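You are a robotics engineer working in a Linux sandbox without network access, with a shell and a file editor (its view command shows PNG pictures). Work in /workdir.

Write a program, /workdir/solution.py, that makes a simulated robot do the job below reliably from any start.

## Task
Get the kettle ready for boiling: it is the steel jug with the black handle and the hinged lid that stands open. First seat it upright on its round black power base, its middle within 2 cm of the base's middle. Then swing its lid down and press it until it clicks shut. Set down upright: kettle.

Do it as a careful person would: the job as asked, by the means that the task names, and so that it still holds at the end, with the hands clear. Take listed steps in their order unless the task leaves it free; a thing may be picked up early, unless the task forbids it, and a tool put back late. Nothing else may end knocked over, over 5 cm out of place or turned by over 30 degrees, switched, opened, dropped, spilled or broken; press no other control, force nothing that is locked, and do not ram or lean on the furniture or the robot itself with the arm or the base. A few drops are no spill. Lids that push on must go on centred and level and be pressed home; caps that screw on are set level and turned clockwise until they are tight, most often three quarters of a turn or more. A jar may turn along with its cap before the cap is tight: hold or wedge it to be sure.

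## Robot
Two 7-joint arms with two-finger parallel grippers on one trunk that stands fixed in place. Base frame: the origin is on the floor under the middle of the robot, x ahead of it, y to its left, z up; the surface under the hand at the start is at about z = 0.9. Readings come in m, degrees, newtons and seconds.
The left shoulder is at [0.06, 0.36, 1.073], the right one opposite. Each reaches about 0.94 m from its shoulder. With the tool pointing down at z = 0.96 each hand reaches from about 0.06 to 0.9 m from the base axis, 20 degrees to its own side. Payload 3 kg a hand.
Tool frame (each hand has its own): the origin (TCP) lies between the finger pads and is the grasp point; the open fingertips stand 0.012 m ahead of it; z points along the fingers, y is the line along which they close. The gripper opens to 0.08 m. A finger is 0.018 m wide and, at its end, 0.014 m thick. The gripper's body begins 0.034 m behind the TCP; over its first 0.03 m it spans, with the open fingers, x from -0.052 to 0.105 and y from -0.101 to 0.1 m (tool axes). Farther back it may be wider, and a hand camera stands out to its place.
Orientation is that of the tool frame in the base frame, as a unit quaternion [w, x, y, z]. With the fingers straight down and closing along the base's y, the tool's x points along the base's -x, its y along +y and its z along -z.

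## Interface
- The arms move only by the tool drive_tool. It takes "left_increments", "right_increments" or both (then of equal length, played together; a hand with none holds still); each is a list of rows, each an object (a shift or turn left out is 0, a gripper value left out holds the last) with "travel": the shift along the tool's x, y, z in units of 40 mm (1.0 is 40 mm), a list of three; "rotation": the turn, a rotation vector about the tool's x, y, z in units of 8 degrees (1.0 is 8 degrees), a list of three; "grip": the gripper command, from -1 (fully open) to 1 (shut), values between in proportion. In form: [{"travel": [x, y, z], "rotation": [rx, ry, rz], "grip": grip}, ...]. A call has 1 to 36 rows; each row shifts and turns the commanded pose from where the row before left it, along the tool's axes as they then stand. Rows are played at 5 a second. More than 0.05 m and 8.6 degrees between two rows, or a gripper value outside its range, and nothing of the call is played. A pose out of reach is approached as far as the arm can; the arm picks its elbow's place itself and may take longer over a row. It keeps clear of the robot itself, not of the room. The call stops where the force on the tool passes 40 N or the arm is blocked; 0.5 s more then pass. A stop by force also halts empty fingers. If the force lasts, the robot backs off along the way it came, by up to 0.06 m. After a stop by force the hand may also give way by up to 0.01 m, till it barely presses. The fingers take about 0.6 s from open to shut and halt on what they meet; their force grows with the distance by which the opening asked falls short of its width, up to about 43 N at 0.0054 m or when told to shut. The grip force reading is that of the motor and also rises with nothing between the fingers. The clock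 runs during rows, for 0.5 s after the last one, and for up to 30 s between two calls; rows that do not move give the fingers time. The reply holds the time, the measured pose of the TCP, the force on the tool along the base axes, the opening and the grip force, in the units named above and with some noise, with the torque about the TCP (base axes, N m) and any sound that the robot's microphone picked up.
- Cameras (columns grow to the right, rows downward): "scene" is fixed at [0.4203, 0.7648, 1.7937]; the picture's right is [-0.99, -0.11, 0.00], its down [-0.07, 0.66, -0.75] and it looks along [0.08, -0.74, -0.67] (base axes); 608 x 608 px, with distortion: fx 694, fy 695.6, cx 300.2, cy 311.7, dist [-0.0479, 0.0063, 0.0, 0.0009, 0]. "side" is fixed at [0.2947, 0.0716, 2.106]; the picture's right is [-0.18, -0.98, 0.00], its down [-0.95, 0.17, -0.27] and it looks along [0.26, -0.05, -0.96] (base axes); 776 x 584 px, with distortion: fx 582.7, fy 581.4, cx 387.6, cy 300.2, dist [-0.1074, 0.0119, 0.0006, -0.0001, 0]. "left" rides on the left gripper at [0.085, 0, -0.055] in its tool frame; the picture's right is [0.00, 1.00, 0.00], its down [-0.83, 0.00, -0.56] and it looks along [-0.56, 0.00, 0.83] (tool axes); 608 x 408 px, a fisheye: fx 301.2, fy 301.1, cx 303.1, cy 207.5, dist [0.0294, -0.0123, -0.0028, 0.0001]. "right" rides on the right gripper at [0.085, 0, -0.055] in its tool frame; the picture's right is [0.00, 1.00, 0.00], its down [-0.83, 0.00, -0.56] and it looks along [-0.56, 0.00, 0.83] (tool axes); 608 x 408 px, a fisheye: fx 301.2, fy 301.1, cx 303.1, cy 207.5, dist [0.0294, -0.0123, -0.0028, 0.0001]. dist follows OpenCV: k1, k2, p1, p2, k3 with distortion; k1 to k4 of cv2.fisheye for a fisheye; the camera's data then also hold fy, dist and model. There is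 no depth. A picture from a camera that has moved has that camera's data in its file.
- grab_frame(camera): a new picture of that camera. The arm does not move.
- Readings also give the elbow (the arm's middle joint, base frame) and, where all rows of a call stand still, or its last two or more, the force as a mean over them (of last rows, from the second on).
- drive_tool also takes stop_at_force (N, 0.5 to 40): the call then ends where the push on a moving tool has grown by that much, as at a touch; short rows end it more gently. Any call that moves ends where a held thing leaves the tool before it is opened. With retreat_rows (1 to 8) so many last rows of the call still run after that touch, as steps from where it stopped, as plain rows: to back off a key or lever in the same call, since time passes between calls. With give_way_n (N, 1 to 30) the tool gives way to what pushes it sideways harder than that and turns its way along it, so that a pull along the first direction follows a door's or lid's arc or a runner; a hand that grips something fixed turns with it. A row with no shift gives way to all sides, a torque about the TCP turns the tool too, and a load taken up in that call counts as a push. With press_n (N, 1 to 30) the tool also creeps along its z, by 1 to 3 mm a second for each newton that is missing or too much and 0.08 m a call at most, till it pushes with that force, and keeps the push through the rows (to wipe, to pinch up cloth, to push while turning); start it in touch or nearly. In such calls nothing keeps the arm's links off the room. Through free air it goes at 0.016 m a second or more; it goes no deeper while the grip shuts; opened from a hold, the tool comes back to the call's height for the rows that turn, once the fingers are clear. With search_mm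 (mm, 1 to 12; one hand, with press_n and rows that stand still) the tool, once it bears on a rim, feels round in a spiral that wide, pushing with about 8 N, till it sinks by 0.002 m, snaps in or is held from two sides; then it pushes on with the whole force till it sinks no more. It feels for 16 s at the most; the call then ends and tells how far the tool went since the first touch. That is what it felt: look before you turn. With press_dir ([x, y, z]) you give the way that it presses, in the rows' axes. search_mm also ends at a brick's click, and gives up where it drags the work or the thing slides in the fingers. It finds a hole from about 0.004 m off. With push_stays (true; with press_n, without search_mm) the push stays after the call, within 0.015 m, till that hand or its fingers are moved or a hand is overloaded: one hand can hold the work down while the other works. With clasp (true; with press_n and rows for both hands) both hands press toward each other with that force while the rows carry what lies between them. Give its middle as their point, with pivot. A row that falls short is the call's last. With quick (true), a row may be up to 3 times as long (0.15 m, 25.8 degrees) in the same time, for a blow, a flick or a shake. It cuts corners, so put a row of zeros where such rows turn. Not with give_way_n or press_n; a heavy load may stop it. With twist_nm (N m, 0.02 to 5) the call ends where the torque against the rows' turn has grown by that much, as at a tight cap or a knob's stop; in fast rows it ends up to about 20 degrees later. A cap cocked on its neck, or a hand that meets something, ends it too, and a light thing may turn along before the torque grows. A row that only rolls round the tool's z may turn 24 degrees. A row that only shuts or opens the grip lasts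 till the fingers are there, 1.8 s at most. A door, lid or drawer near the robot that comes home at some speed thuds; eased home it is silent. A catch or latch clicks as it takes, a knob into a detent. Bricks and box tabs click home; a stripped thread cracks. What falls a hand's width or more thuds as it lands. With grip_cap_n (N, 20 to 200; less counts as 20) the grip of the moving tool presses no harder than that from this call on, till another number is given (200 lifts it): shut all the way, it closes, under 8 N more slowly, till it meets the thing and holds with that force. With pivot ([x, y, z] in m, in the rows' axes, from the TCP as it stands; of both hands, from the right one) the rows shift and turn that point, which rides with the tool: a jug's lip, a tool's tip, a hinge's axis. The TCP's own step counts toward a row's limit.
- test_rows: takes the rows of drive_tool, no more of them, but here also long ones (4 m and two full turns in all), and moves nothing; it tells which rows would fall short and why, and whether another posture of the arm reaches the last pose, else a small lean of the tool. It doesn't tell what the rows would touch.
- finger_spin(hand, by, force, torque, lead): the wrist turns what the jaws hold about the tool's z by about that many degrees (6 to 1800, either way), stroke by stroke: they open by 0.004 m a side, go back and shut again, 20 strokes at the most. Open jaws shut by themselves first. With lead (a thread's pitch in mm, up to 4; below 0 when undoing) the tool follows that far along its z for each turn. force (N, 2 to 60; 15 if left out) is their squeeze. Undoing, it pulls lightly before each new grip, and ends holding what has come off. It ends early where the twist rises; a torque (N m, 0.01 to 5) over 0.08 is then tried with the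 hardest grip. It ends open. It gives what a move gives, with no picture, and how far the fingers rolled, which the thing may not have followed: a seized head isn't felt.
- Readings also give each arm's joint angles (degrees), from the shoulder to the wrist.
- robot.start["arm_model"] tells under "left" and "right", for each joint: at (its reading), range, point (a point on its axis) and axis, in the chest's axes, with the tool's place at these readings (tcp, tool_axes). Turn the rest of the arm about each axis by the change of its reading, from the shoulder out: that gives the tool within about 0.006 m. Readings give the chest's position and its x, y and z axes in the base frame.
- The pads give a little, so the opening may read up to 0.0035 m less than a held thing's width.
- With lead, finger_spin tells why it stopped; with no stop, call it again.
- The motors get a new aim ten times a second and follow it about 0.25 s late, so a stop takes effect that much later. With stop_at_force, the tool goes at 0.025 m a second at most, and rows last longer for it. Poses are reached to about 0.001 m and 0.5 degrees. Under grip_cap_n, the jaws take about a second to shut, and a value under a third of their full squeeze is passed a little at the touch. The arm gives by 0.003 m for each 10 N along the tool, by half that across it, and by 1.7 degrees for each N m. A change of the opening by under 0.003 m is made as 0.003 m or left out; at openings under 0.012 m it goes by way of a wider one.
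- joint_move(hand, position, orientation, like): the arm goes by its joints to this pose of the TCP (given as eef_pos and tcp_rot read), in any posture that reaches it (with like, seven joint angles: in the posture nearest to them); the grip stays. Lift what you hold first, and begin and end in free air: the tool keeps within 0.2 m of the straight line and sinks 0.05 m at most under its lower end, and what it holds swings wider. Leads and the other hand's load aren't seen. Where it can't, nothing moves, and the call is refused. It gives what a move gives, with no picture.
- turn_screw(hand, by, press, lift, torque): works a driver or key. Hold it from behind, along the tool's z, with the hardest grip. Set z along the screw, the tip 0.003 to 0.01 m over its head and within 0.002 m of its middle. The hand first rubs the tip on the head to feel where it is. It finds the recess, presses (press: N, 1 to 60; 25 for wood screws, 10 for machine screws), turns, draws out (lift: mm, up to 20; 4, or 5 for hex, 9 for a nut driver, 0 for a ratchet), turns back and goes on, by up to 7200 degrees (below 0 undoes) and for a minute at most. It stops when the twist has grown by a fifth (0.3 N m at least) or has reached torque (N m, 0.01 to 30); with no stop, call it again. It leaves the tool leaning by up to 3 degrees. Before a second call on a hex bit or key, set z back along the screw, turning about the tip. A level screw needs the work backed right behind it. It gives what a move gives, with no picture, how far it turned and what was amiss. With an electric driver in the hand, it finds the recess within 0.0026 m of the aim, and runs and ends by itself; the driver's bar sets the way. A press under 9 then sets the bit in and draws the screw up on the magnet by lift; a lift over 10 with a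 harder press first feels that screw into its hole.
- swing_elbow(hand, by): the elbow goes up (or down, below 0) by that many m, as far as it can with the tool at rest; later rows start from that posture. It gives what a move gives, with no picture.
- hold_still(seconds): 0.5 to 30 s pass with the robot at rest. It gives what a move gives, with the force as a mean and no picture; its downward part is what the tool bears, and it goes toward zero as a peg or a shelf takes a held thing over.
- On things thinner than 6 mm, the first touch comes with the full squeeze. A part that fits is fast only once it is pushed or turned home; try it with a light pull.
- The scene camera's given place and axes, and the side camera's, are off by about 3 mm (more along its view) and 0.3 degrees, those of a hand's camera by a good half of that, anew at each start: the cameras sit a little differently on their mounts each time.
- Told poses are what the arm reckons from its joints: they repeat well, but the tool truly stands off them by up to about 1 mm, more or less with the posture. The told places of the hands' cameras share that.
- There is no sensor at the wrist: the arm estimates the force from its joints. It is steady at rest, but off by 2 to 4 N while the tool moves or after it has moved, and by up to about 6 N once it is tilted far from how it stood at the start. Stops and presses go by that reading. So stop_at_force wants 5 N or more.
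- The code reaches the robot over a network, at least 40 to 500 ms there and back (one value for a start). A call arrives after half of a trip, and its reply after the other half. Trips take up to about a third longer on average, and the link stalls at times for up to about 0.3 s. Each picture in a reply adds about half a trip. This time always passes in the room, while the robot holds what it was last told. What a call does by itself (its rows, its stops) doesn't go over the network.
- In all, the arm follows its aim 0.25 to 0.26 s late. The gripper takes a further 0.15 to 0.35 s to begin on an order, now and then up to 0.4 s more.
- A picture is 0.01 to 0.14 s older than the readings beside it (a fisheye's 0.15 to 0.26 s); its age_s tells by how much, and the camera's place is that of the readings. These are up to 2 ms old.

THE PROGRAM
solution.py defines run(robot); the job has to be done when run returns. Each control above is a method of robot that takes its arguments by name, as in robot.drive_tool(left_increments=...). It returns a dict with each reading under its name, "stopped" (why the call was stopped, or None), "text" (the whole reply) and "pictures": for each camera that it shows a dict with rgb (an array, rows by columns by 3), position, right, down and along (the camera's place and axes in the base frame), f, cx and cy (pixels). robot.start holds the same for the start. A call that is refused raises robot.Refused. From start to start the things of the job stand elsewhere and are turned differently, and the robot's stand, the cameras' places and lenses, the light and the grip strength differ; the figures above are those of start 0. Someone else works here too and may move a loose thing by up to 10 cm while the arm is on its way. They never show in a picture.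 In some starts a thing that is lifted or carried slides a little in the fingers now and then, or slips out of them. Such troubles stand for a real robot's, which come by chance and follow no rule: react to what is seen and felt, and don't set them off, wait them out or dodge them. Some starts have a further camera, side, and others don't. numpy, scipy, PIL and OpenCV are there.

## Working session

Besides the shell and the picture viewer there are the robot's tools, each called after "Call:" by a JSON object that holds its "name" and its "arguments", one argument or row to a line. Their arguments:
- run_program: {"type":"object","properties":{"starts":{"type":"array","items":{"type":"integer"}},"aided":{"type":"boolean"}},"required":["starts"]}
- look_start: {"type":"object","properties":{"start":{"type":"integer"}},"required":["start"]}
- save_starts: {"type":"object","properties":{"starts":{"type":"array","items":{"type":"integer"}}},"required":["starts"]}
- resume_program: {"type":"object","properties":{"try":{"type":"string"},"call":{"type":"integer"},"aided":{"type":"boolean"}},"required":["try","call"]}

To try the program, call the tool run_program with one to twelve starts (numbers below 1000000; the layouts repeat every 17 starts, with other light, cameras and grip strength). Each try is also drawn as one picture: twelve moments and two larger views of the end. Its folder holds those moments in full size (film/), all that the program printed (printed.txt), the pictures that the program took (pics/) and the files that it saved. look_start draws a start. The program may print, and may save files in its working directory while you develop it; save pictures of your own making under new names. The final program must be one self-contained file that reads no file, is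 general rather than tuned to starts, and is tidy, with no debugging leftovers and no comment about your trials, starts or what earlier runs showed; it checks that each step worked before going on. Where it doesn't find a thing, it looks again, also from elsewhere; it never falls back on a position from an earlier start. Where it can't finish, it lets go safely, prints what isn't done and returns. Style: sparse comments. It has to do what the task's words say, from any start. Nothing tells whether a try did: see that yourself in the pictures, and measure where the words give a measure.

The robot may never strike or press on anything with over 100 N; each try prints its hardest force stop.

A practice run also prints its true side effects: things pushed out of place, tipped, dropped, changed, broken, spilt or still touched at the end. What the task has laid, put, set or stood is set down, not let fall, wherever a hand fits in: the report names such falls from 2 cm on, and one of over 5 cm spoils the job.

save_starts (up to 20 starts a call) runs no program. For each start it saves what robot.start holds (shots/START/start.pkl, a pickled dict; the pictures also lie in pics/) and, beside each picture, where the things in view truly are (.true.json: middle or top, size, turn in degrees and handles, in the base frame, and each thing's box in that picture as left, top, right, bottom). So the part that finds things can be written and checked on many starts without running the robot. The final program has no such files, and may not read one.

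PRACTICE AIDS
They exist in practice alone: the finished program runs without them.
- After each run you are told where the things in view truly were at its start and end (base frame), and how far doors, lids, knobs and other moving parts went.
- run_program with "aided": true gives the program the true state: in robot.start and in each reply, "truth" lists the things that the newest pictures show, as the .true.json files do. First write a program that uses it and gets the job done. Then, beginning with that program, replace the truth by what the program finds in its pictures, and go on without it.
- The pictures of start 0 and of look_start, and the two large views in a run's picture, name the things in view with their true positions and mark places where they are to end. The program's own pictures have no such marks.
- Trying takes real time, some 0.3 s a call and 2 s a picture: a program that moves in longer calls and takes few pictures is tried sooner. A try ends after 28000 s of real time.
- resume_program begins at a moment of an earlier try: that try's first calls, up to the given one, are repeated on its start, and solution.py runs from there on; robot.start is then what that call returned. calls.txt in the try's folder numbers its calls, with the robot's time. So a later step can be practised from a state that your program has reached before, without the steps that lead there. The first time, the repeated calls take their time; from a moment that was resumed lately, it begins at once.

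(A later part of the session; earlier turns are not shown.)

Call:
{"name": "run_program", "arguments": {
  "starts": [100,101,102,108,112,113],
  "aided": true
}}

```text
start 100: the program ran to its end; ended at 431 s after 375 calls; force stops 0; side effects: none; picture: runs/010_start100/film.png
truly, at the start (base frame, m): kettle middle [0.505, 0.164, 0.998], turned -90.0 degrees; kettle base middle [0.877, -0.229, 0.916], turned -13.0 degrees; kettle lid middle [0.506, 0.142, 1.156], turned to 82.0 degrees (shut 0.0, open 82.0); snaps glass middle [0.85, 0.04, 1.509], turned -92.0 degrees
truly, at the end (base frame, m): kettle middle [0.849, -0.254, 1.02], turned -140.0 degrees; kettle base middle [0.874, -0.22, 0.916], turned -10.0 degrees; kettle lid middle [0.828, -0.29, 1.174], turned to 82.0 degrees (shut 0.0, open 82.0)
truly, parts that move: kettle lid turns from 0 (shut) to 82 (open) degrees: 82 at the start, 81.7 to 82 on the way, 82 at the end; kettle switch turns from 0 (shut) to 14 (open) degrees: 0 at the start, 0 to 0 on the way, -0 at the end; dishwasher dial turns from 0 (shut) to 120 (open) degrees: 0 at the start, 0 to 0 on the way, 0 at the end; right corkscrew wing turns from 0 (shut) to 130 (open) degrees: -0 at the start, -0 to -0 on the way, -0 at the end; corkscrew frame slides from 0 (shut) to 30 (open) mm: -0 at the start, -0 to -0 on the way, -0 at the end; tap spout turns from -50 (shut) to 50 (open) degrees: 0 at the start, 0 to 0 on the way, 0 at the end; left corkscrew wing turns from 0 (shut) to 130 (open) degrees: -0 at the start, -0 to -0 on the way, -0 at the end; hot tap turns from 0 (shut) to 90 (open) degrees: 0 at the start, 0 to 0 on the way, 0 at the end
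Setback: the kettle does not sit in the middle of its base
Setback: the kettle does not sit in the middle of its base
Setback: the kettle does not sit in the middle of its base
Setback: the kettle does not sit in the middle of its base
Setback: the kettle does not sit in the middle of its base
Setback: the kettle does not sit in the middle of its base
Setback: the kettle does not sit in the middle of its base
Not done: the kettle is not seated on its base.
Not done: the lid is not pressed shut.

start 101: the program ran to its end; ended at 88 s after 72 calls; force stops 0; side effects: none; picture: runs/010_start101/film.png
truly, at the start (base frame, m): kettle middle [0.503, -0.145, 0.998], turned -90.0 degrees; kettle base middle [0.792, -0.27, 0.911], turned -91.0 degrees; kettle lid middle [0.504, -0.166, 1.156], turned to 82.0 degrees (shut 0.0, open 82.0); vacuum jug stopper middle [0.75, 0.105, 1.128], turned -90.0 degrees; corkscrew middle [0.887, -0.31, 1.206], turned -90.0 degrees; last sliding hook middle [0.897, -0.31, 1.317], slid to 0.0 (shut -0.025, open 0.025); mug middle [0.887, 0.074, 1.246], turned -90.0 degrees; right corkscrew wing middle [0.887, -0.332, 1.168], turned to -0.0 degrees (shut 0.0, open 130.0); vacuum jug middle [0.75, 0.128, 1.008], turned -90.0 degrees; corkscrew frame middle [0.887, -0.31, 1.166], slid to -0.0 (shut 0.0, open 0.03); mug middle [0.887, 0.179, 1.246], turned -90.0 degrees; left corkscrew wing middle [0.887, -0.288, 1.168], turned to -0.0 degrees (shut 0.0, open 130.0); fifth sliding hook middle [0.897, -0.01, 1.317], slid to 0.0 (shut -0.025, open 0.025); seventh sliding hook middle [0.897, -0.22, 1.317], slid to 0.0 (shut -0.025, open 0.025)
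truly, at the end (base frame, m): kettle middle [0.769, -0.289, 1.014], turned -144.0 degrees; kettle base middle [0.792, -0.27, 0.911], turned -91.0 degrees; kettle lid middle [0.792, -0.273, 1.115], turned to -0.0 degrees (shut 0.0, open 82.0); vacuum jug stopper middle [0.75, 0.105, 1.128], turned -90.0 degrees
truly, parts that move: kettle lid turns from 0 (shut) to 82 (open) degrees: 82 at the start, -0 to 82 on the way, -0 at the end; last sliding hook slides from -25 (shut) to 25 (open) mm: 0 at the start, 0 to 0 on the way, 0 at the end; right corkscrew wing turns from 0 (shut) to 130 (open) degrees: -0 at the start, -0 to -0 on the way, -0 at the end; corkscrew frame slides from 0 (shut) to 30 (open) mm: -0 at the start, -0 to -0 on the way, -0 at the end; left corkscrew wing turns from 0 (shut) to 130 (open) degrees: -0 at the start, -0 to -0 on the way, -0 at the end; fifth sliding hook slides from -25 (shut) to 25 (open) mm: 0 at the start, 0 to 0 on the way, 0 at the end; seventh sliding hook slides from -25 (shut) to 25 (open) mm: 0 at the start, 0 to 0 on the way, 0 at the end; kettle switch turns from 0 (shut) to 14 (open) degrees: 0 at the start, 0 to 0 on the way, 0 at the end
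The kettle is seated on its base and its lid has clicked shut.

start 102: the program ran to its end; ended at 95 s after 66 calls; force stops 0; side effects: none; picture: runs/010_start102/film.png
truly, at the start (base frame, m): kettle middle [0.49, 0.149, 0.998], turned -90.0 degrees; kettle base middle [0.868, -0.157, 0.911], turned -132.0 degrees; kettle lid middle [0.491, 0.128, 1.156], turned to 82.0 degrees (shut 0.0, open 82.0); snaps glass middle [0.802, 0.301, 1.509], turned -90.0 degrees; snaps glass middle [0.801, 0.233, 1.509], turned -84.0 degrees; vacuum jug stopper middle [0.8, 0.205, 1.128], turned -90.0 degrees; snaps glass middle [0.804, 0.158, 1.509], turned -104.0 degrees
truly, at the end (base frame, m): kettle middle [0.845, -0.179, 1.014], turned -136.0 degrees; kettle base middle [0.868, -0.157, 0.911], turned -132.0 degrees; kettle lid middle [0.865, -0.159, 1.115], turned to -0.0 degrees (shut 0.0, open 82.0); snaps glass middle [0.801, 0.233, 1.509], turned -84.0 degrees; snaps glass middle [0.804, 0.158, 1.509], turned -104.0 degrees; snaps glass middle [0.802, 0.301, 1.509], turned -90.0 degrees; vacuum jug stopper middle [0.8, 0.205, 1.128], turned -90.0 degrees
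truly, parts that move: kettle lid turns from 0 (shut) to 82 (open) degrees: 82 at the start, -0 to 82 on the way, -0 at the end; kettle switch turns from 0 (shut) to 14 (open) degrees: 0 at the start, 0 to 0 on the way, 0 at the end; dishwasher dial turns from 0 (shut) to 120 (open) degrees: 0 at the start, 0 to 0 on the way, 0 at the end; right corkscrew wing turns from 0 (shut) to 130 (open) degrees: -0 at the start, -0 to -0 on the way, -0 at the end; corkscrew frame slides from 0 (shut) to 30 (open) mm: -0 at the start, -0 to -0 on the way, -0 at the end; left corkscrew wing turns from 0 (shut) to 130 (open) degrees: -0 at the start, -0 to -0 on the way, -0 at the end; tap spout turns from -50 (shut) to 50 (open) degrees: 0 at the start, 0 to 0 on the way, 0 at the end; hot tap turns from 0 (shut) to 90 (open) degrees: 0 at the start, 0 to 0 on the way, 0 at the end
The kettle is seated on its base and its lid has clicked shut.

start 108: the program ran to its end; ended at 116 s after 79 calls; force stops 0; side effects: none; picture: runs/010_start108/film.png
truly, at the start (base frame, m): kettle middle [0.402, 0.093, 0.998], turned -90.0 degrees; kettle base middle [0.847, -0.173, 0.911], turned -92.0 degrees; kettle lid middle [0.403, 0.071, 1.156], turned to 82.0 degrees (shut 0.0, open 82.0); snaps glass middle [0.751, 0.133, 1.509], turned -84.0 degrees; vacuum jug stopper middle [0.75, 0.105, 1.128], turned -90.0 degrees; beer glass middle [0.853, 0.083, 1.529], turned -85.0 degrees; pot holder ring middle [0.886, 0.35, 1.277], turned -90.0 degrees; second sliding hook middle [0.897, 0.35, 1.317], slid to -0.0 (shut -0.025, open 0.025); glass cupboard door middle [0.62, 0.166, 1.764], turned to 0.0 degrees (shut 0.0, open 100.0); mug middle [0.887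, 0.179, 1.246], turned -90.0 degrees; mug middle [0.887, 0.074, 1.246], turned -90.0 degrees; beer glass middle [0.851, -0.002, 1.529], turned -80.0 degrees; sixth sliding hook middle [0.897, -0.13, 1.317], slid to 0.0 (shut -0.025, open 0.025); seventh sliding hook middle [0.897, -0.22, 1.317], slid to 0.0 (shut -0.025, open 0.025)
truly, at the end (base frame, m): kettle middle [0.818, -0.201, 1.017], turned -139.0 degrees; kettle base middle [0.848, -0.174, 0.911], turned -93.0 degrees; kettle lid middle [0.832, -0.187, 1.12], turned to -0.0 degrees (shut 0.0, open 82.0); snaps glass middle [0.751, 0.133, 1.509], turned -84.0 degrees; vacuum jug stopper middle [0.75, 0.105, 1.128], turned -90.0 degrees
truly, parts that move: kettle lid turns from 0 (shut) to 82 (open) degrees: 82 at the start, -0 to 82 on the way, -0 at the end; second sliding hook slides from -25 (shut) to 25 (open) mm: -0 at the start, -0 to -0 on the way, -0 at the end; glass cupboard door turns from 0 (shut) to 100 (open) degrees: 0 at the start, 0 to 0 on the way, 0 at the end; sixth sliding hook slides from -25 (shut) to 25 (open) mm: 0 at the start, 0 to 0 on the way, 0 at the end; seventh sliding hook slides from -25 (shut) to 25 (open) mm: 0 at the start, 0 to 0 on the way, 0 at the end; kettle switch turns from 0 (shut) to 14 (open) degrees: 0 at the start, 0 to 0 on the way, 0 at the end; dishwasher dial turns from 0 (shut) to 120 (open) degrees: 0 at the start, 0 to 0 on the way, 0 at the end; left corkscrew wing turns from 0 (shut) to 130 (open) degrees: -0 at the start, -0 to -0 on the way, -0 at the end
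The kettle is seated on its base and its lid has clicked shut.

start 112: the program ran to its end; ended at 105 s after 72 calls; force stops 0; side effects: none; picture: runs/010_start112/film.png
truly, at the start (base frame, m): kettle middle [0.654, 0.285, 0.998], turned -90.0 degrees; kettle base middle [0.812, -0.065, 0.911], turned -14.0 degrees; kettle lid middle [0.655, 0.264, 1.156], turned to 82.0 degrees (shut 0.0, open 82.0); snaps glass middle [0.85, 0.09, 1.509], turned -92.0 degrees
truly, at the end (base frame, m): kettle middle [0.806, -0.089, 1.02], turned -128.0 degrees; kettle base middle [0.827, -0.074, 0.911], turned -6.0 degrees; kettle lid middle [0.826, -0.062, 1.119], turned to -0.0 degrees (shut 0.0, open 82.0)
truly, parts that move: kettle lid turns from 0 (shut) to 82 (open) degrees: 82 at the start, -0 to 82 on the way, -0 at the end; kettle switch turns from 0 (shut) to 14 (open) degrees: 0 at the start, 0 to 0 on the way, 0 at the end; third sliding hook slides from -25 (shut) to 25 (open) mm: -0 at the start, -0 to -0 on the way, -0 at the end; left corkscrew wing turns from 0 (shut) to 130 (open) degrees: -0 at the start, -0 to -0 on the way, -0 at the end; corkscrew frame slides from 0 (shut) to 30 (open) mm: -0 at the start, -0 to -0 on the way, -0 at the end; right corkscrew wing turns from 0 (shut) to 130 (open) degrees: -0 at the start, -0 to -0 on the way, -0 at the end; seventh sliding hook slides from -25 (shut) to 25 (open) mm: 0 at the start, 0 to 0 on the way, 0 at the end; last sliding hook slides from -25 (shut) to 25 (open) mm: 0 at the start, 0 to 0 on the way, 0 at the end
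The kettle is seated on its base and its lid has clicked shut.

start 113: the program ran to its end; ended at 143 s after 98 calls; force stops 0; side effects: none; picture: runs/010_start113/film.png
truly, at the start (base frame, m): kettle middle [0.504, 0.141, 0.998], turned -90.0 degrees; kettle base middle [0.734, -0.235, 0.911], turned -65.0 degrees; kettle lid middle [0.505, 0.119, 1.156], turned to 82.0 degrees (shut 0.0, open 82.0); vacuum jug stopper middle [0.7, 0.055, 1.128], turned -90.0 degrees; sixth sliding hook middle [0.847, -0.18, 1.317], slid to 0.0 (shut -0.025, open 0.025); seventh sliding hook middle [0.847, -0.27, 1.317], slid to 0.0 (shut -0.025, open 0.025); fifth sliding hook middle [0.847, -0.06, 1.317], slid to 0.0 (shut -0.025, open 0.025); pot holder ring middle [0.836, 0.3, 1.277], turned -90.0 degrees; second sliding hook middle [0.847, 0.3, 1.317], slid to -0.0 (shut -0.025, open 0.025); mug middle [0.837, 0.129, 1.246], turned -90.0 degrees; glass cupboard door middle [0.57, 0.116, 1.764], turned to 0.0 degrees (shut 0.0, open 100.0); last sliding hook middle [0.847, -0.36, 1.317], slid to 0.0 (shut -0.025, open 0.025); fourth sliding hook middle [0.847, 0.02, 1.317], slid to -0.0 (shut -0.025, open 0.025)
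truly, at the end (base frame, m): kettle middle [0.723, -0.268, 1.017], turned -141.0 degrees; kettle base middle [0.752, -0.245, 0.911], turned -71.0 degrees; kettle lid middle [0.739, -0.256, 1.12], turned to -0.0 degrees (shut 0.0, open 82.0); vacuum jug stopper middle [0.7, 0.055, 1.128], turned -90.0 degrees; last sliding hook middle [0.847, -0.36, 1.317], slid to 0.0 (shut -0.025, open 0.025); corkscrew middle [0.837, -0.36, 1.206], turned -90.0 degrees; seventh sliding hook middle [0.847, -0.27, 1.317], slid to 0.0 (shut -0.025, open 0.025); third sliding hook middle [0.847, 0.125, 1.317], slid to -0.0 (shut -0.025, open 0.025); left corkscrew wing middle [0.837, -0.338, 1.168], turned to -0.0 degrees (shut 0.0, open 130.0); right corkscrew wing middle [0.837, -0.382, 1.168], turned to -0.0 degrees (shut 0.0, open 130.0); corkscrew frame middle [0.837, -0.36, 1.166], slid to -0.0 (shut 0.0, open 0.03); mug middle [0.837, 0.129, 1.246], turned -90.0 degrees; pot holder ring middle [0.836, 0.3, 1.277], turned -90.0 degrees; second sliding hook middle [0.847, 0.3, 1.317], slid to -0.0 (shut -0.025, open 0.025); glass cupboard door middle [0.57, 0.116, 1.764], turned to 0.0 degrees (shut 0.0, open 100.0); sixth sliding hook middle [0.847, -0.18, 1.317], slid to 0.0 (shut -0.025, open 0.025)
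truly, parts that move: kettle lid turns from 0 (shut) to 82 (open) degrees: 82 at the start, -0 to 82 on the way, -0 at the end; sixth sliding hook slides from -25 (shut) to 25 (open) mm: 0 at the start, 0 to 0 on the way, 0 at the end; seventh sliding hook slides from -25 (shut) to 25 (open) mm: 0 at the start, 0 to 0 on the way, 0 at the end; fifth sliding hook slides from -25 (shut) to 25 (open) mm: 0 at the start, 0 to 0 on the way, 0 at the end; second sliding hook slides from -25 (shut) to 25 (open) mm: -0 at the start, -0 to -0 on the way, -0 at the end; glass cupboard door turns from 0 (shut) to 100 (open) degrees: 0 at the start, 0 to 0 on the way, 0 at the end; last sliding hook slides from -25 (shut) to 25 (open) mm: 0 at the start, 0 to 0 on the way, 0 at the end; fourth sliding hook slides from -25 (shut) to 25 (open) mm: -0 at the start, -0 to -0 on the way, -0 at the end
The kettle is seated on its base and its lid has clicked shut.
```

```bash
cd /workdir && ls && wc -l p_*.py && ls runs
```

```text
build.sh
crop.py
dev
fake.py
geo.py
mont.py
p_debug.py
p_job.py
p_motion.py
p_truth.py
pics
pr.sh
rm.py
runs
shots
solution.py
start0
summ.py
   46 p_debug.py
  289 p_job.py
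  193 p_motion.py
   21 p_truth.py
  549 total
002_start0
003_start1
004_start3
005_start0
005_start8
006_start8
007_start8
008_start8
009_start4
009_start8
010_start100
010_start101
010_start102
010_start108
010_start112
010_start113
```

```bash
cd /workdir && cat p_motion.py
```

```text
import cv2
import numpy as np
from scipy.spatial.transform import Rotation

UP = np.array([0.0, 0.0, 1.0])
COUNTER = 0.9


class Setback(Exception):
    """A step did not work; it may be tried again."""


def norm(v):
    return np.linalg.norm(v, axis=-1)


def unit(v):
    return v / (norm(v)[..., None] + 1e-12)


def heading(deg):
    a = np.radians(deg)
    return np.stack([np.cos(a), np.sin(a), np.zeros_like(a)], -1)


def azimuth(v):
    return np.degrees(np.arctan2(v[1], v[0]))


def wrap(deg):
    return (deg + 180) % 360 - 180


def turn(axis, deg):
    return Rotation.from_rotvec(np.asarray(axis, float) * np.radians(deg)).as_matrix()


def angle_between(a, b):
    return np.degrees(Rotation.from_matrix(a.T @ b).magnitude())


def pointing(az, pitch, roll=0):
    """Tool axes for fingers that point along az, pitched down; unrolled, the camera is underneath."""
    level = np.column_stack([-UP, heading(az + 90), heading(az)])
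    return turn(heading(az + 90), pitch) @ level @ turn(UP, roll)


def back(pose, by):
    return pose[0] - by * pose[1][:, 2], pose[1]


def at_height(pose, z):
    return np.array([pose[0][0], pose[0][1], z]), pose[1]


class Arm:
    def __init__(self, start, hand):
        model = start["arm_model"][hand]
        chest, origin = np.array(start["chest axes"]).T, np.array(start["chest position"])
        self.zero = np.array(model["at"])
        self.low, self.high = np.array(model["range"]).T
        self.points = np.array(model["point"]) @ chest.T + origin
        self.axes = unit(np.array(model["axis"]) @ chest.T)
        self.tcp = chest @ np.array(model["tcp"]) + origin
        self.tool = Rotation.from_matrix(chest @ np.array(model["tool_axes"]).T).as_matrix()
        self.shoulder = self.points[0]

    def forward(self, q):
        rot, shift = np.tile(np.eye(3), (len(q), 1, 1)), np.zeros((len(q), 3))
        points, axes = np.empty((len(q), 7, 3)), np.empty((len(q), 7, 3))
        for i in range(7):
            points[:, i], axes[:, i] = rot @ self.points[i] + shift, rot @ self.axes[i]
            rot = rot @ turn(self.axes[i], (q[:, i] - self.zero[i])[:, None])
            shift = points[:, i] - rot @ self.points[i]
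        return rot @ self.tcp + shift, rot @ self.tool, points, axes

    def solve(self, poses, posture):
        """Joint angles for each pose near a posture (joints 3 to 7), and the degrees left to the nearest limit."""
        goal, goal_rot = np.array([p for p, _ in poses]), np.array([r for _, r in poses])
        q = np.array([[self.bearing(p) - posture[0], 0, *posture] for p in goal])
        free = [0, 1, 3, 4, 5, 6]
        for _ in range(50):
            tcp, rot, points, axes = self.forward(q)
            error = np.hstack([goal - tcp, 0.3 * Rotation.from_matrix(goal_rot @ rot.transpose(0, 2, 1)).as_rotvec()])
            if np.abs(error).max() < 1e-4:
                break
            jac = np.concatenate([np.cross(axes, tcp[:, None] - points), 0.3 * axes], 2)[:, free]
            step = np.degrees(np.linalg.solve(jac @ jac.transpose(0, 2, 1) + 1e-4 * np.eye(6), jac @ error[..., None]))
            q[:, free] += step[..., 0] * np.minimum(1, 15 / (np.abs(step).max(1) + 1e-9))
        margin = np.minimum(q - self.low, self.high - q).min(1)
        # A straight wrist or elbow is as bad as a limit.
        margin = np.minimum(margin, np.minimum(q[:, 5], q[:, 3] - 28))
        return q, np.where(np.abs(error).max(1) < 1e-3, margin, -90.0)

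    def bearing(self, point):
        return azimuth(point - self.shoulder)


class Body:
    def __init__(self, robot):
        self.robot = robot
        self.state = robot.start
        self.heard = ""
        self.arms = {hand: Arm(robot.start, hand) for hand in ("left", "right")}

    def call(self, control, **args):
        try:
            self.state = getattr(self.robot, control)(**args)
        except self.robot.Refused as why:
            raise Setback(f"{control} was refused: {why}")
        self.heard += self.state["text"]
        debug_call(self, control, args)
        return self.state["stopped"]

    def pose(self, hand="right"):
        w, x, y, z = self.state[hand + "_tcp_rot"]
        return np.array(self.state[hand + "_eef_pos"]), Rotation.from_quat([x, y, z, w]).as_matrix()

    def width(self):
        return self.state["right_grip_width"]

    def rows(self, hand, poses, step, spin):
        at, rot = self.pose(hand)
        rows = []
        for goal, goal_rot in poses:
            swing = Rotation.from_matrix(rot.T @ goal_rot).as_rotvec(degrees=True)
            n = max(1, int(np.ceil(max(norm(goal - at) / step, norm(swing) / spin))))
            for _ in range(n):
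                rows.append({"travel": (rot.T @ (goal - at) / n / 0.04).tolist(), "rotation": (swing / n / 8).tolist()})
                rot = rot @ turn(swing / n, 1)
            at = goal
        return rows

    def drive(self, *poses, hand="right", step=0.03, spin=7.0, **options):
        """Drives through the poses; returns why it was stopped, or None."""
        rows = self.rows(hand, poses, step, spin)
        for i in range(0, len(rows), 36):
            stopped = self.call("drive_tool", **{hand + "_increments": rows[i:i + 36]}, **options)
            if stopped:
                break
        debug_move(self, hand, poses[-1])
        return stopped

    def go(self, *poses, hand="right", **options):
        stopped = self.drive(*poses, hand=hand, **options)
        at, rot = self.pose(hand)
        if stopped or norm(at - poses[-1][0]) > 0.012 or angle_between(rot, poses[-1][1]) > 6:
            raise Setback(f"the {hand} hand did not arrive ({stopped or 'out of reach'})")

    def swing(self, pose, posture):
        like = self.arms["right"].solve([pose], posture)[0][0]
        x, y, z, w = Rotation.from_matrix(pose[1]).as_quat()
        stopped = self.call("joint_move", hand="right", position=pose[0].tolist(), orientation=[w, x, y, z], like=like.tolist())
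        debug_move(self, "right", pose)
        if stopped:
            raise Setback(f"the arm did not change its posture ({stopped})")

    def grip(self, width):
        self.call("drive_tool", right_increments=[{"grip": 1 - width / 0.04}] * 2)
        return self.width()

    def force(self):
        self.call("hold_still", seconds=0.5)
        return np.array(self.state["right_wrist_force"])

    def picture(self, camera):
        return debug_pic(self, self.robot.grab_frame(camera=camera), camera)


# The kettle's frame: origin in the middle of its foot, x toward the handle.
HINGE = np.array([0.062, 0.0, 0.199])
LID_OPEN = 82.0
KNOB = np.array([-0.075, 0.0, 0.028])
SEAT = 0.0155


class Kettle:
    def __init__(self, at, rot, lid=LID_OPEN):
        self.at, self.rot, self.lid = np.array(at, float), rot, lid
        self.yaw = azimuth(rot[:, 0])
        self.tilt = np.degrees(np.arccos(min(1.0, rot[2, 2])))

    def point(self, local):
        return self.at + np.asarray(local) @ self.rot.T

    def lid_frame(self, angle):
        return self.point(HINGE), self.rot @ turn([0, 1, 0], angle)


def standing(at, yaw, lid=LID_OPEN):
    return Kettle(at, turn(UP, yaw), lid)
```

```bash
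cd /workdir && cat p_job.py; cat p_truth.py p_debug.py
```

```text
HIGH = 1.32
READY = np.array([0.4, -0.2, 1.37])
# Beyond this x the hand stays low, under any wall cabinet.
OPEN_ROOM = 0.44
# Postures are joints 3 to 7. For the grip, the wrist bends to the left (1) or right (-1) of the forearm.
GRIP_POSTURES = {(0, 120, 110, 70, 40): 1, (0, 120, -110, 70, -40): -1}
PUSH_POSTURE = (0, 110, -45, 30, -135)


def handle_grip(kettle):
    """The fingers shut behind the handle and cage it against the palm; the pads alone can't bear a filled kettle."""
    return kettle.point([0.1025, 0, 0.144]), kettle.rot @ pointing(180, -4, 180)


def way_to(pose):
    """Poses that lead from above down to the given one."""
    (x, y, z), rot = pose
    return [(np.array([min(x, OPEN_ROOM), y, HIGH]), rot), (np.array([min(x, OPEN_ROOM + 0.08), y, max(z, 1.19)]), rot), pose]


def level(at, height=0.0):
    return np.array([at[0], at[1], COUNTER + height])


class Job:
    def __init__(self, robot):
        self.body = Body(robot)
        self.eyes = Eyes(self.body)
        self.arm = self.body.arms["right"]
        self.kettle = self.base = self.posture = None
        self.hold = self.free_spot = None
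        self.empty = 0.0
        self.way_out = []
        self.seat_done = self.lid_done = self.clicked = False

    def watch(self, target, clearance):
        """Turns the left hand's camera on the target, out of the right arm's way."""
        at = np.array([np.clip(target[0] - 0.2, 0.3, 0.43), np.clip(target[1] + clearance, 0.18, 0.7), 1.35])
        sight = target + 0.1 * UP - at
        pitch = np.degrees(np.arctan2(-sight[2], norm(sight[:2]))) + 34
        self.body.go((at, pointing(np.clip(azimuth(sight), -80, 20), min(90, pitch))), hand="left")

    def withdraw(self):
        way, self.way_out = self.way_out, []
        if way:
            self.body.go(*way)

    def change_posture(self, posture, rot):
        self.withdraw()
        if posture != self.posture:
            self.body.drive((READY, self.body.pose()[1]))
            self.body.swing((READY, rot), posture)
            self.posture = posture

    def survey(self):
        for lookout in (None, (0.65, 0.2), (0.75, -0.2), (0.6, 0.45)):
            try:
                if lookout:
                    self.body.drive((READY, self.body.pose()[1]))
                    self.watch(level(lookout), 0.15)
                views = self.eyes.look("right", "left", *self.eyes.fixed)
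                self.kettle = self.eyes.find_kettle(views, self.kettle)
                self.base = self.eyes.find_base(views, self.base, self.kettle)
                return
            except Setback as why:
                failure = why
        raise failure

    def unmoved(self, limit, *cameras):
        """Looks at the standing kettle again."""
        before = self.kettle
        self.views = self.eyes.look("right", "left", *cameras)
        self.kettle = self.eyes.find_kettle(self.views, before)
        if max(norm(self.kettle.point(p) - before.point(p)) for p in ([0, 0, 0], [0.12, 0, 0.15])) > limit:
            raise Setback("the kettle is not where it was")
        return self.kettle

    def off_centre(self):
        return max(norm((self.kettle.point(z * UP) - self.base)[:2]) for z in (0, 0.1))

    def seated(self, within):
        return self.off_centre() < within and self.kettle.tilt < 6 and 0.008 < self.kettle.at[2] - COUNTER < 0.028

    def in_hand(self, kettle):
        at, rot = self.body.pose()
        return kettle.rot.T @ (at - kettle.at), kettle.rot.T @ rot

    def carrying(self, at, yaw):
        """The tool's pose that puts the held kettle upright at this place."""
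        return at + turn(UP, yaw) @ self.hold[0], turn(UP, yaw) @ self.hold[1]

    def carried(self):
        at, rot = self.body.pose()
        rot = rot @ self.hold[1].T
        return Kettle(at - rot @ self.hold[0], rot, self.kettle.lid)

    def load(self):
        return self.empty - self.body.force()[2]

    def see_held(self, *cameras):
        self.views = self.eyes.look("right", "left", *cameras)
        self.kettle = self.eyes.find_held(self.views, self.carried())
        self.hold = self.in_hand(self.kettle)
        dprint('   hold', self.hold[0], Rotation.from_matrix(self.hold[1] @ pointing(180, 0, 180).T).as_rotvec(degrees=True).round(1))

    def check_hold(self, *cameras):
        if self.load() < 5:
            raise Setback("the kettle does not hang in the fingers")
        self.see_held(*cameras)

    def see_base(self):
        self.base = self.eyes.find_base(self.views, self.base, self.kettle)

    def easy_yaw(self, at, bend):
        return self.arm.bearing(at) + 180 + GRIP_POSTURES[self.posture] * bend

    def take(self):
        body = self.body
        self.watch(self.kettle.at, 0.25)
        pose = handle_grip(self.kettle)
        margins = {p: self.arm.solve([pose, back(pose, 0.05)], p)[1].min() for p in GRIP_POSTURES}
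        posture = max(margins, key=margins.get)
        if margins[posture] < -10:
            raise Setback("the handle is out of reach")
        if posture != self.posture or not self.way_out:
            self.change_posture(posture, pointing(self.arm.bearing(READY) + 60 * GRIP_POSTURES[posture], 0, 180))
            body.grip(0.08)
            body.go(way_to(back(pose, 0.11))[0])
            way = way_to(back(handle_grip(self.unmoved(0.03)), 0.11))
            self.way_out = way[::-1]
            body.go(*way[1:])
        body.go(back(handle_grip(self.unmoved(0.03)), 0.065), step=0.015)
        pose = handle_grip(self.unmoved(0.015))
        body.go(back(pose, 0.05), pose, step=0.01, stop_at_force=12)
        self.empty = body.force()[2]
        self.hold, self.free_spot = self.in_hand(self.kettle), self.kettle.at
        if body.grip(0) > 0.008:
            raise Setback("the fingers did not shut round the handle")
        self.eyes.look("right"); self.eyes.find_kettle([], None)
        body.go(self.carrying(self.kettle.at + 0.03 * UP, self.kettle.yaw), step=0.005)
        self.check_hold()

    def carry(self):
        """Brings the kettle, low and along the front of the counter, to just short of the base."""
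        start = level(self.kettle.at)
        corner = level([np.clip(start[0], 0.53, 0.58), self.base[1] + 0.02])
        path = np.vstack([np.linspace(start, corner, 40), np.linspace(corner, self.base, 40)])
        end = np.argmax(norm(path - self.base) < 0.21)
        if end:
            stops = [corner, path[end]] if end > 40 else [path[end]]
            way = [self.carrying(level(at, 0.025), self.easy_yaw(at, 50)) for at in stops]
            self.body.go(self.carrying(level(start, 0.025), self.kettle.yaw), *way, step=0.015, spin=3)
            self.free_spot = path[end]

    def lower(self, floor):
        """Lowers the kettle till whatever is under it bears it."""
        at, rot = self.body.pose()
        self.body.drive((at - UP * (self.carried().at[2] - floor + 0.006), rot), step=0.002, stop_at_force=8)
        for _ in range(10):
            if self.load() < 2.5:
                return
            at, rot = self.body.pose()
            self.body.drive((at - 0.002 * UP, rot))
        raise Setback("nothing takes the kettle's weight")

    def seat(self):
        body = self.body
        self.watch(self.base, 0.36)
        self.check_hold(*self.eyes.fixed)
        self.see_base()
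        for within in (0.009, 0.011, 0.014):
            for _ in range(3):
                yaw = self.easy_yaw(self.base, 30)
                raised = self.carrying(level(self.kettle.at, 0.042), self.kettle.yaw)
                body.go(raised, self.carrying(level(self.base, 0.042), yaw), step=0.012, spin=3)
                self.check_hold(*self.eyes.fixed)
                self.see_base()
                if self.off_centre() < 0.012:
                    break
            body.go(self.carrying(level(self.base, 0.034), yaw), step=0.004, spin=2)
            self.lower(COUNTER + SEAT)
            self.see_held(*self.eyes.fixed)
            self.see_base()
            dprint('   off', self.off_centre())
            if self.seated(within):
                return

    def let_go(self):
        self.kettle, self.hold = self.carried(), None
        self.body.grip(0.08)
        way = way_to(back(self.body.pose(), 0.09))
        self.way_out = way[::-1]
        self.body.go(way[-1], step=0.012)

    def confirm_seat(self):
        self.seat_done = False
        self.unmoved(0.05, *self.eyes.fixed)
        self.see_base()
        dprint('   off', self.off_centre())
        if not self.seated(0.016):
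            raise Setback("the kettle does not sit in the middle of its base")
        self.seat_done = True

    def push_pose(self, angle, gap, spot=KNOB):
        """The shut fingertips stand the gap off a spot of the lid, with the lid at this angle."""
        tool = pointing(self.arm.bearing(self.kettle.at) - 18, 35, 180)
        hinge, lid = self.kettle.lid_frame(angle)
        corner = np.abs(lid[:, 2] @ tool[:, :2]) @ [0.009, 0.008]
        return hinge + lid @ spot + lid[:, 2] * (gap + corner) - 0.012 * tool[:, 2], tool

    def close_lid(self):
        body = self.body
        self.change_posture(PUSH_POSTURE, pointing(self.arm.bearing(READY) - 25, 40, 180))
        body.grip(0)
        way = way_to(self.push_pose(LID_OPEN, 0.07))
        self.way_out = way[::-1]
        body.go(*way)
        self.unmoved(0.03)
        body.heard = ""
        # If the knob is too far, the lid is pressed on its near side.
        nearer = KNOB + [0, 0, -0.012] - 0.035 * heading(self.arm.bearing(self.kettle.at)) @ self.kettle.rot
        spot = KNOB if self.arm.solve([self.push_pose(0, 0.015)], PUSH_POSTURE)[1][0] > 0 else nearer
        body.go(self.push_pose(LID_OPEN, 0.015), step=0.01)
        arc = [self.push_pose(angle, 0.002) for angle in np.arange(LID_OPEN, 15 if spot is KNOB else 50, -4)]
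        self.way_out.insert(0, back(self.push_pose(0, 0.01, spot), 0.07))
        body.drive(*arc, step=0.005)
        if self.unmoved(0.02).lid > 25:
            raise Setback("the lid did not come down")
        body.go(self.push_pose(0, 0.012, spot), step=0.006)
        for force in (12, 22, 34):
            body.drive(self.push_pose(0, -0.02, spot), step=0.0015, stop_at_force=force)
            body.force()
            self.clicked = self.clicked or "click" in body.heard
            if self.clicked:
                break
            body.drive(self.push_pose(0, 0.008, spot), step=0.004)
        self.withdraw()

    def confirm_lid(self):
        self.lid_done = self.clicked and self.kettle.lid < 8
        if not self.lid_done:
            self.clicked = False
            raise Setback("the lid has not clicked shut")

    def recover(self):
        """Sets down what the hand holds, and frees the hand."""
        if self.hold is not None:
            if self.load() > 5:
                kettle = self.carried()
                if 0.012 < norm((kettle.at - self.base)[:2]) < 0.18:
                    self.body.drive(*[self.carrying(level(at, 0.042), kettle.yaw) for at in (kettle.at, self.free_spot)], step=0.012, spin=3)
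                self.lower(COUNTER)
            self.let_go()
        self.withdraw()

    def attempt(self):
        self.survey()
        self.seat_done = self.seated(0.016)
        if not self.seat_done:
            if self.kettle.tilt > 15:
                raise Setback("the kettle does not stand upright")
            self.take()
            self.carry()
            self.seat()
            self.let_go()
            self.confirm_seat()
        if not self.clicked:
            self.close_lid()
            self.confirm_seat()
        self.confirm_lid()


def run(robot):
    job = Job(robot)
    for _ in range(7):
        try:
            job.attempt()
            print("The kettle is seated on its base and its lid has clicked shut.")
            return
        except Setback as why:
            print("Setback:", why); dprint("SETBACK", why)
        try:
            job.recover()
        except Setback as why:
            print("Setback:", why); dprint("SETBACK2", why)
    if not job.seat_done:
        print("Not done: the kettle is not seated on its base.")
    if not job.lid_done:
        print("Not done: the lid is not pressed shut.")
class Eyes:
    def __init__(self, body):
        self.body = body
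        self.fixed = [c for c in ("scene", "side") if c in body.robot.start["pictures"]]
        for t in body.robot.start.get('truth', []): TRUTH[t['name']] = t

    def look(self, *cameras):
        return [self.body.picture(c) for c in cameras]

    def find_kettle(self, views, guess=None):
        k = self.body.robot.kettle if 'fake' in self.body.robot.start else true_kettle(TRUTH)
        dprint('  TRUE kettle', show(k))
        return Kettle(k.at, k.rot, k.lid)
    find_held = find_kettle

    def find_base(self, views, guess, kettle):
        b = self.body.robot.base if 'fake' in self.body.robot.start else true_base(TRUTH)
        dprint('  TRUE base', b)
        return b


import json, sys
np.set_printoptions(precision=4, suppress=True, linewidth=200)
LOG = []
TRUTH = {}
QUIET = VERBOSE = False
def dprint(*a):
    if not QUIET: print(*a, file=open('debug.txt', 'a')) if not VERBOSE else print(*a)
def debug_call(b, control, args):
    s = b.state
    extra = [l[:150] for l in s['text'].split('\n') if l and not l.startswith(('t:', 'left_', 'right_', 'chest', 'right joints', 'left joints'))]
    if extra or s['stopped']: dprint('      !', control, s['stopped'], extra)
    if control == 'hold_still' or (control == 'drive_tool' and all('travel' not in r for k in args if k.endswith('increments') for r in args[k])):
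        dprint('     ', control[:4], s['t'], 'F', s['right_wrist_force'], 'w', s['right_grip_width'], s['right_grasp_force'])
def _stage():
    f = sys._getframe(2); names = []
    while f:
        if type(f.f_locals.get('self')).__name__ == 'Job' and not f.f_code.co_name.startswith('<'): names.append(f.f_code.co_name)
        f = f.f_back
    return '<'.join(names[:2])
def debug_move(b, h, goal):
    p, R = b.pose(h); s = b.state; q = np.array(s[h + '_joint angles']); A = b.arms[h]
    dprint(' ', h[0], _stage(), s['t'], np.round(p, 3), 'e %.0f %.0f' % (1000 * norm(p - goal[0]), angle_between(R, goal[1])),
          'F', np.round(s[h + '_wrist_force']).astype(int), 'q', ','.join('%.0f' % v for v in q))
def debug_pic(b, r, name):
    p = r['pictures'][name]
    for t in r.get('truth', []): TRUTH[t['name']] = t
    if not QUIET:
        LOG.append({'cam': name, 'stage': _stage(), 'truth': [t for t in r.get('truth', []) if 'kettle' in t['name'] or 'jug' in t['name']],
                    'state': {k: v for k, v in b.state.items() if k.startswith(('left_', 'right_')) or k == 't'}})
        json.dump(LOG, open('log.json', 'w'))
    return p
def true_kettle(T):
    k, l = T['kettle'], T['kettle lid']
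    c, h = np.array(k['centre']), np.array(k['handles'][0])
    y = unit(np.array(l['axis']))
    M = np.array([[0.0312, 0, 0.098], [0.1245, 0, 0.113], [0.0612, 0, 0.199], [0.0612, 0.15, 0.199]])
    W = np.array([c, h, l['pivot'], np.array(l['pivot']) + 0.15 * y])
    R = Rotation.align_vectors(W - W.mean(0), M - M.mean(0))[0].as_matrix()
    return Kettle(W.mean(0) - R @ M.mean(0), R, l['now'])
def true_base(T):
    b = T['kettle base']
    return np.array([b['centre'][0], b['centre'][1], COUNTER])
def show(k):
    return '%s yaw %.1f tilt %.1f lid %.0f' % (np.round(k.at, 4), k.yaw, k.tilt, k.lid)
```

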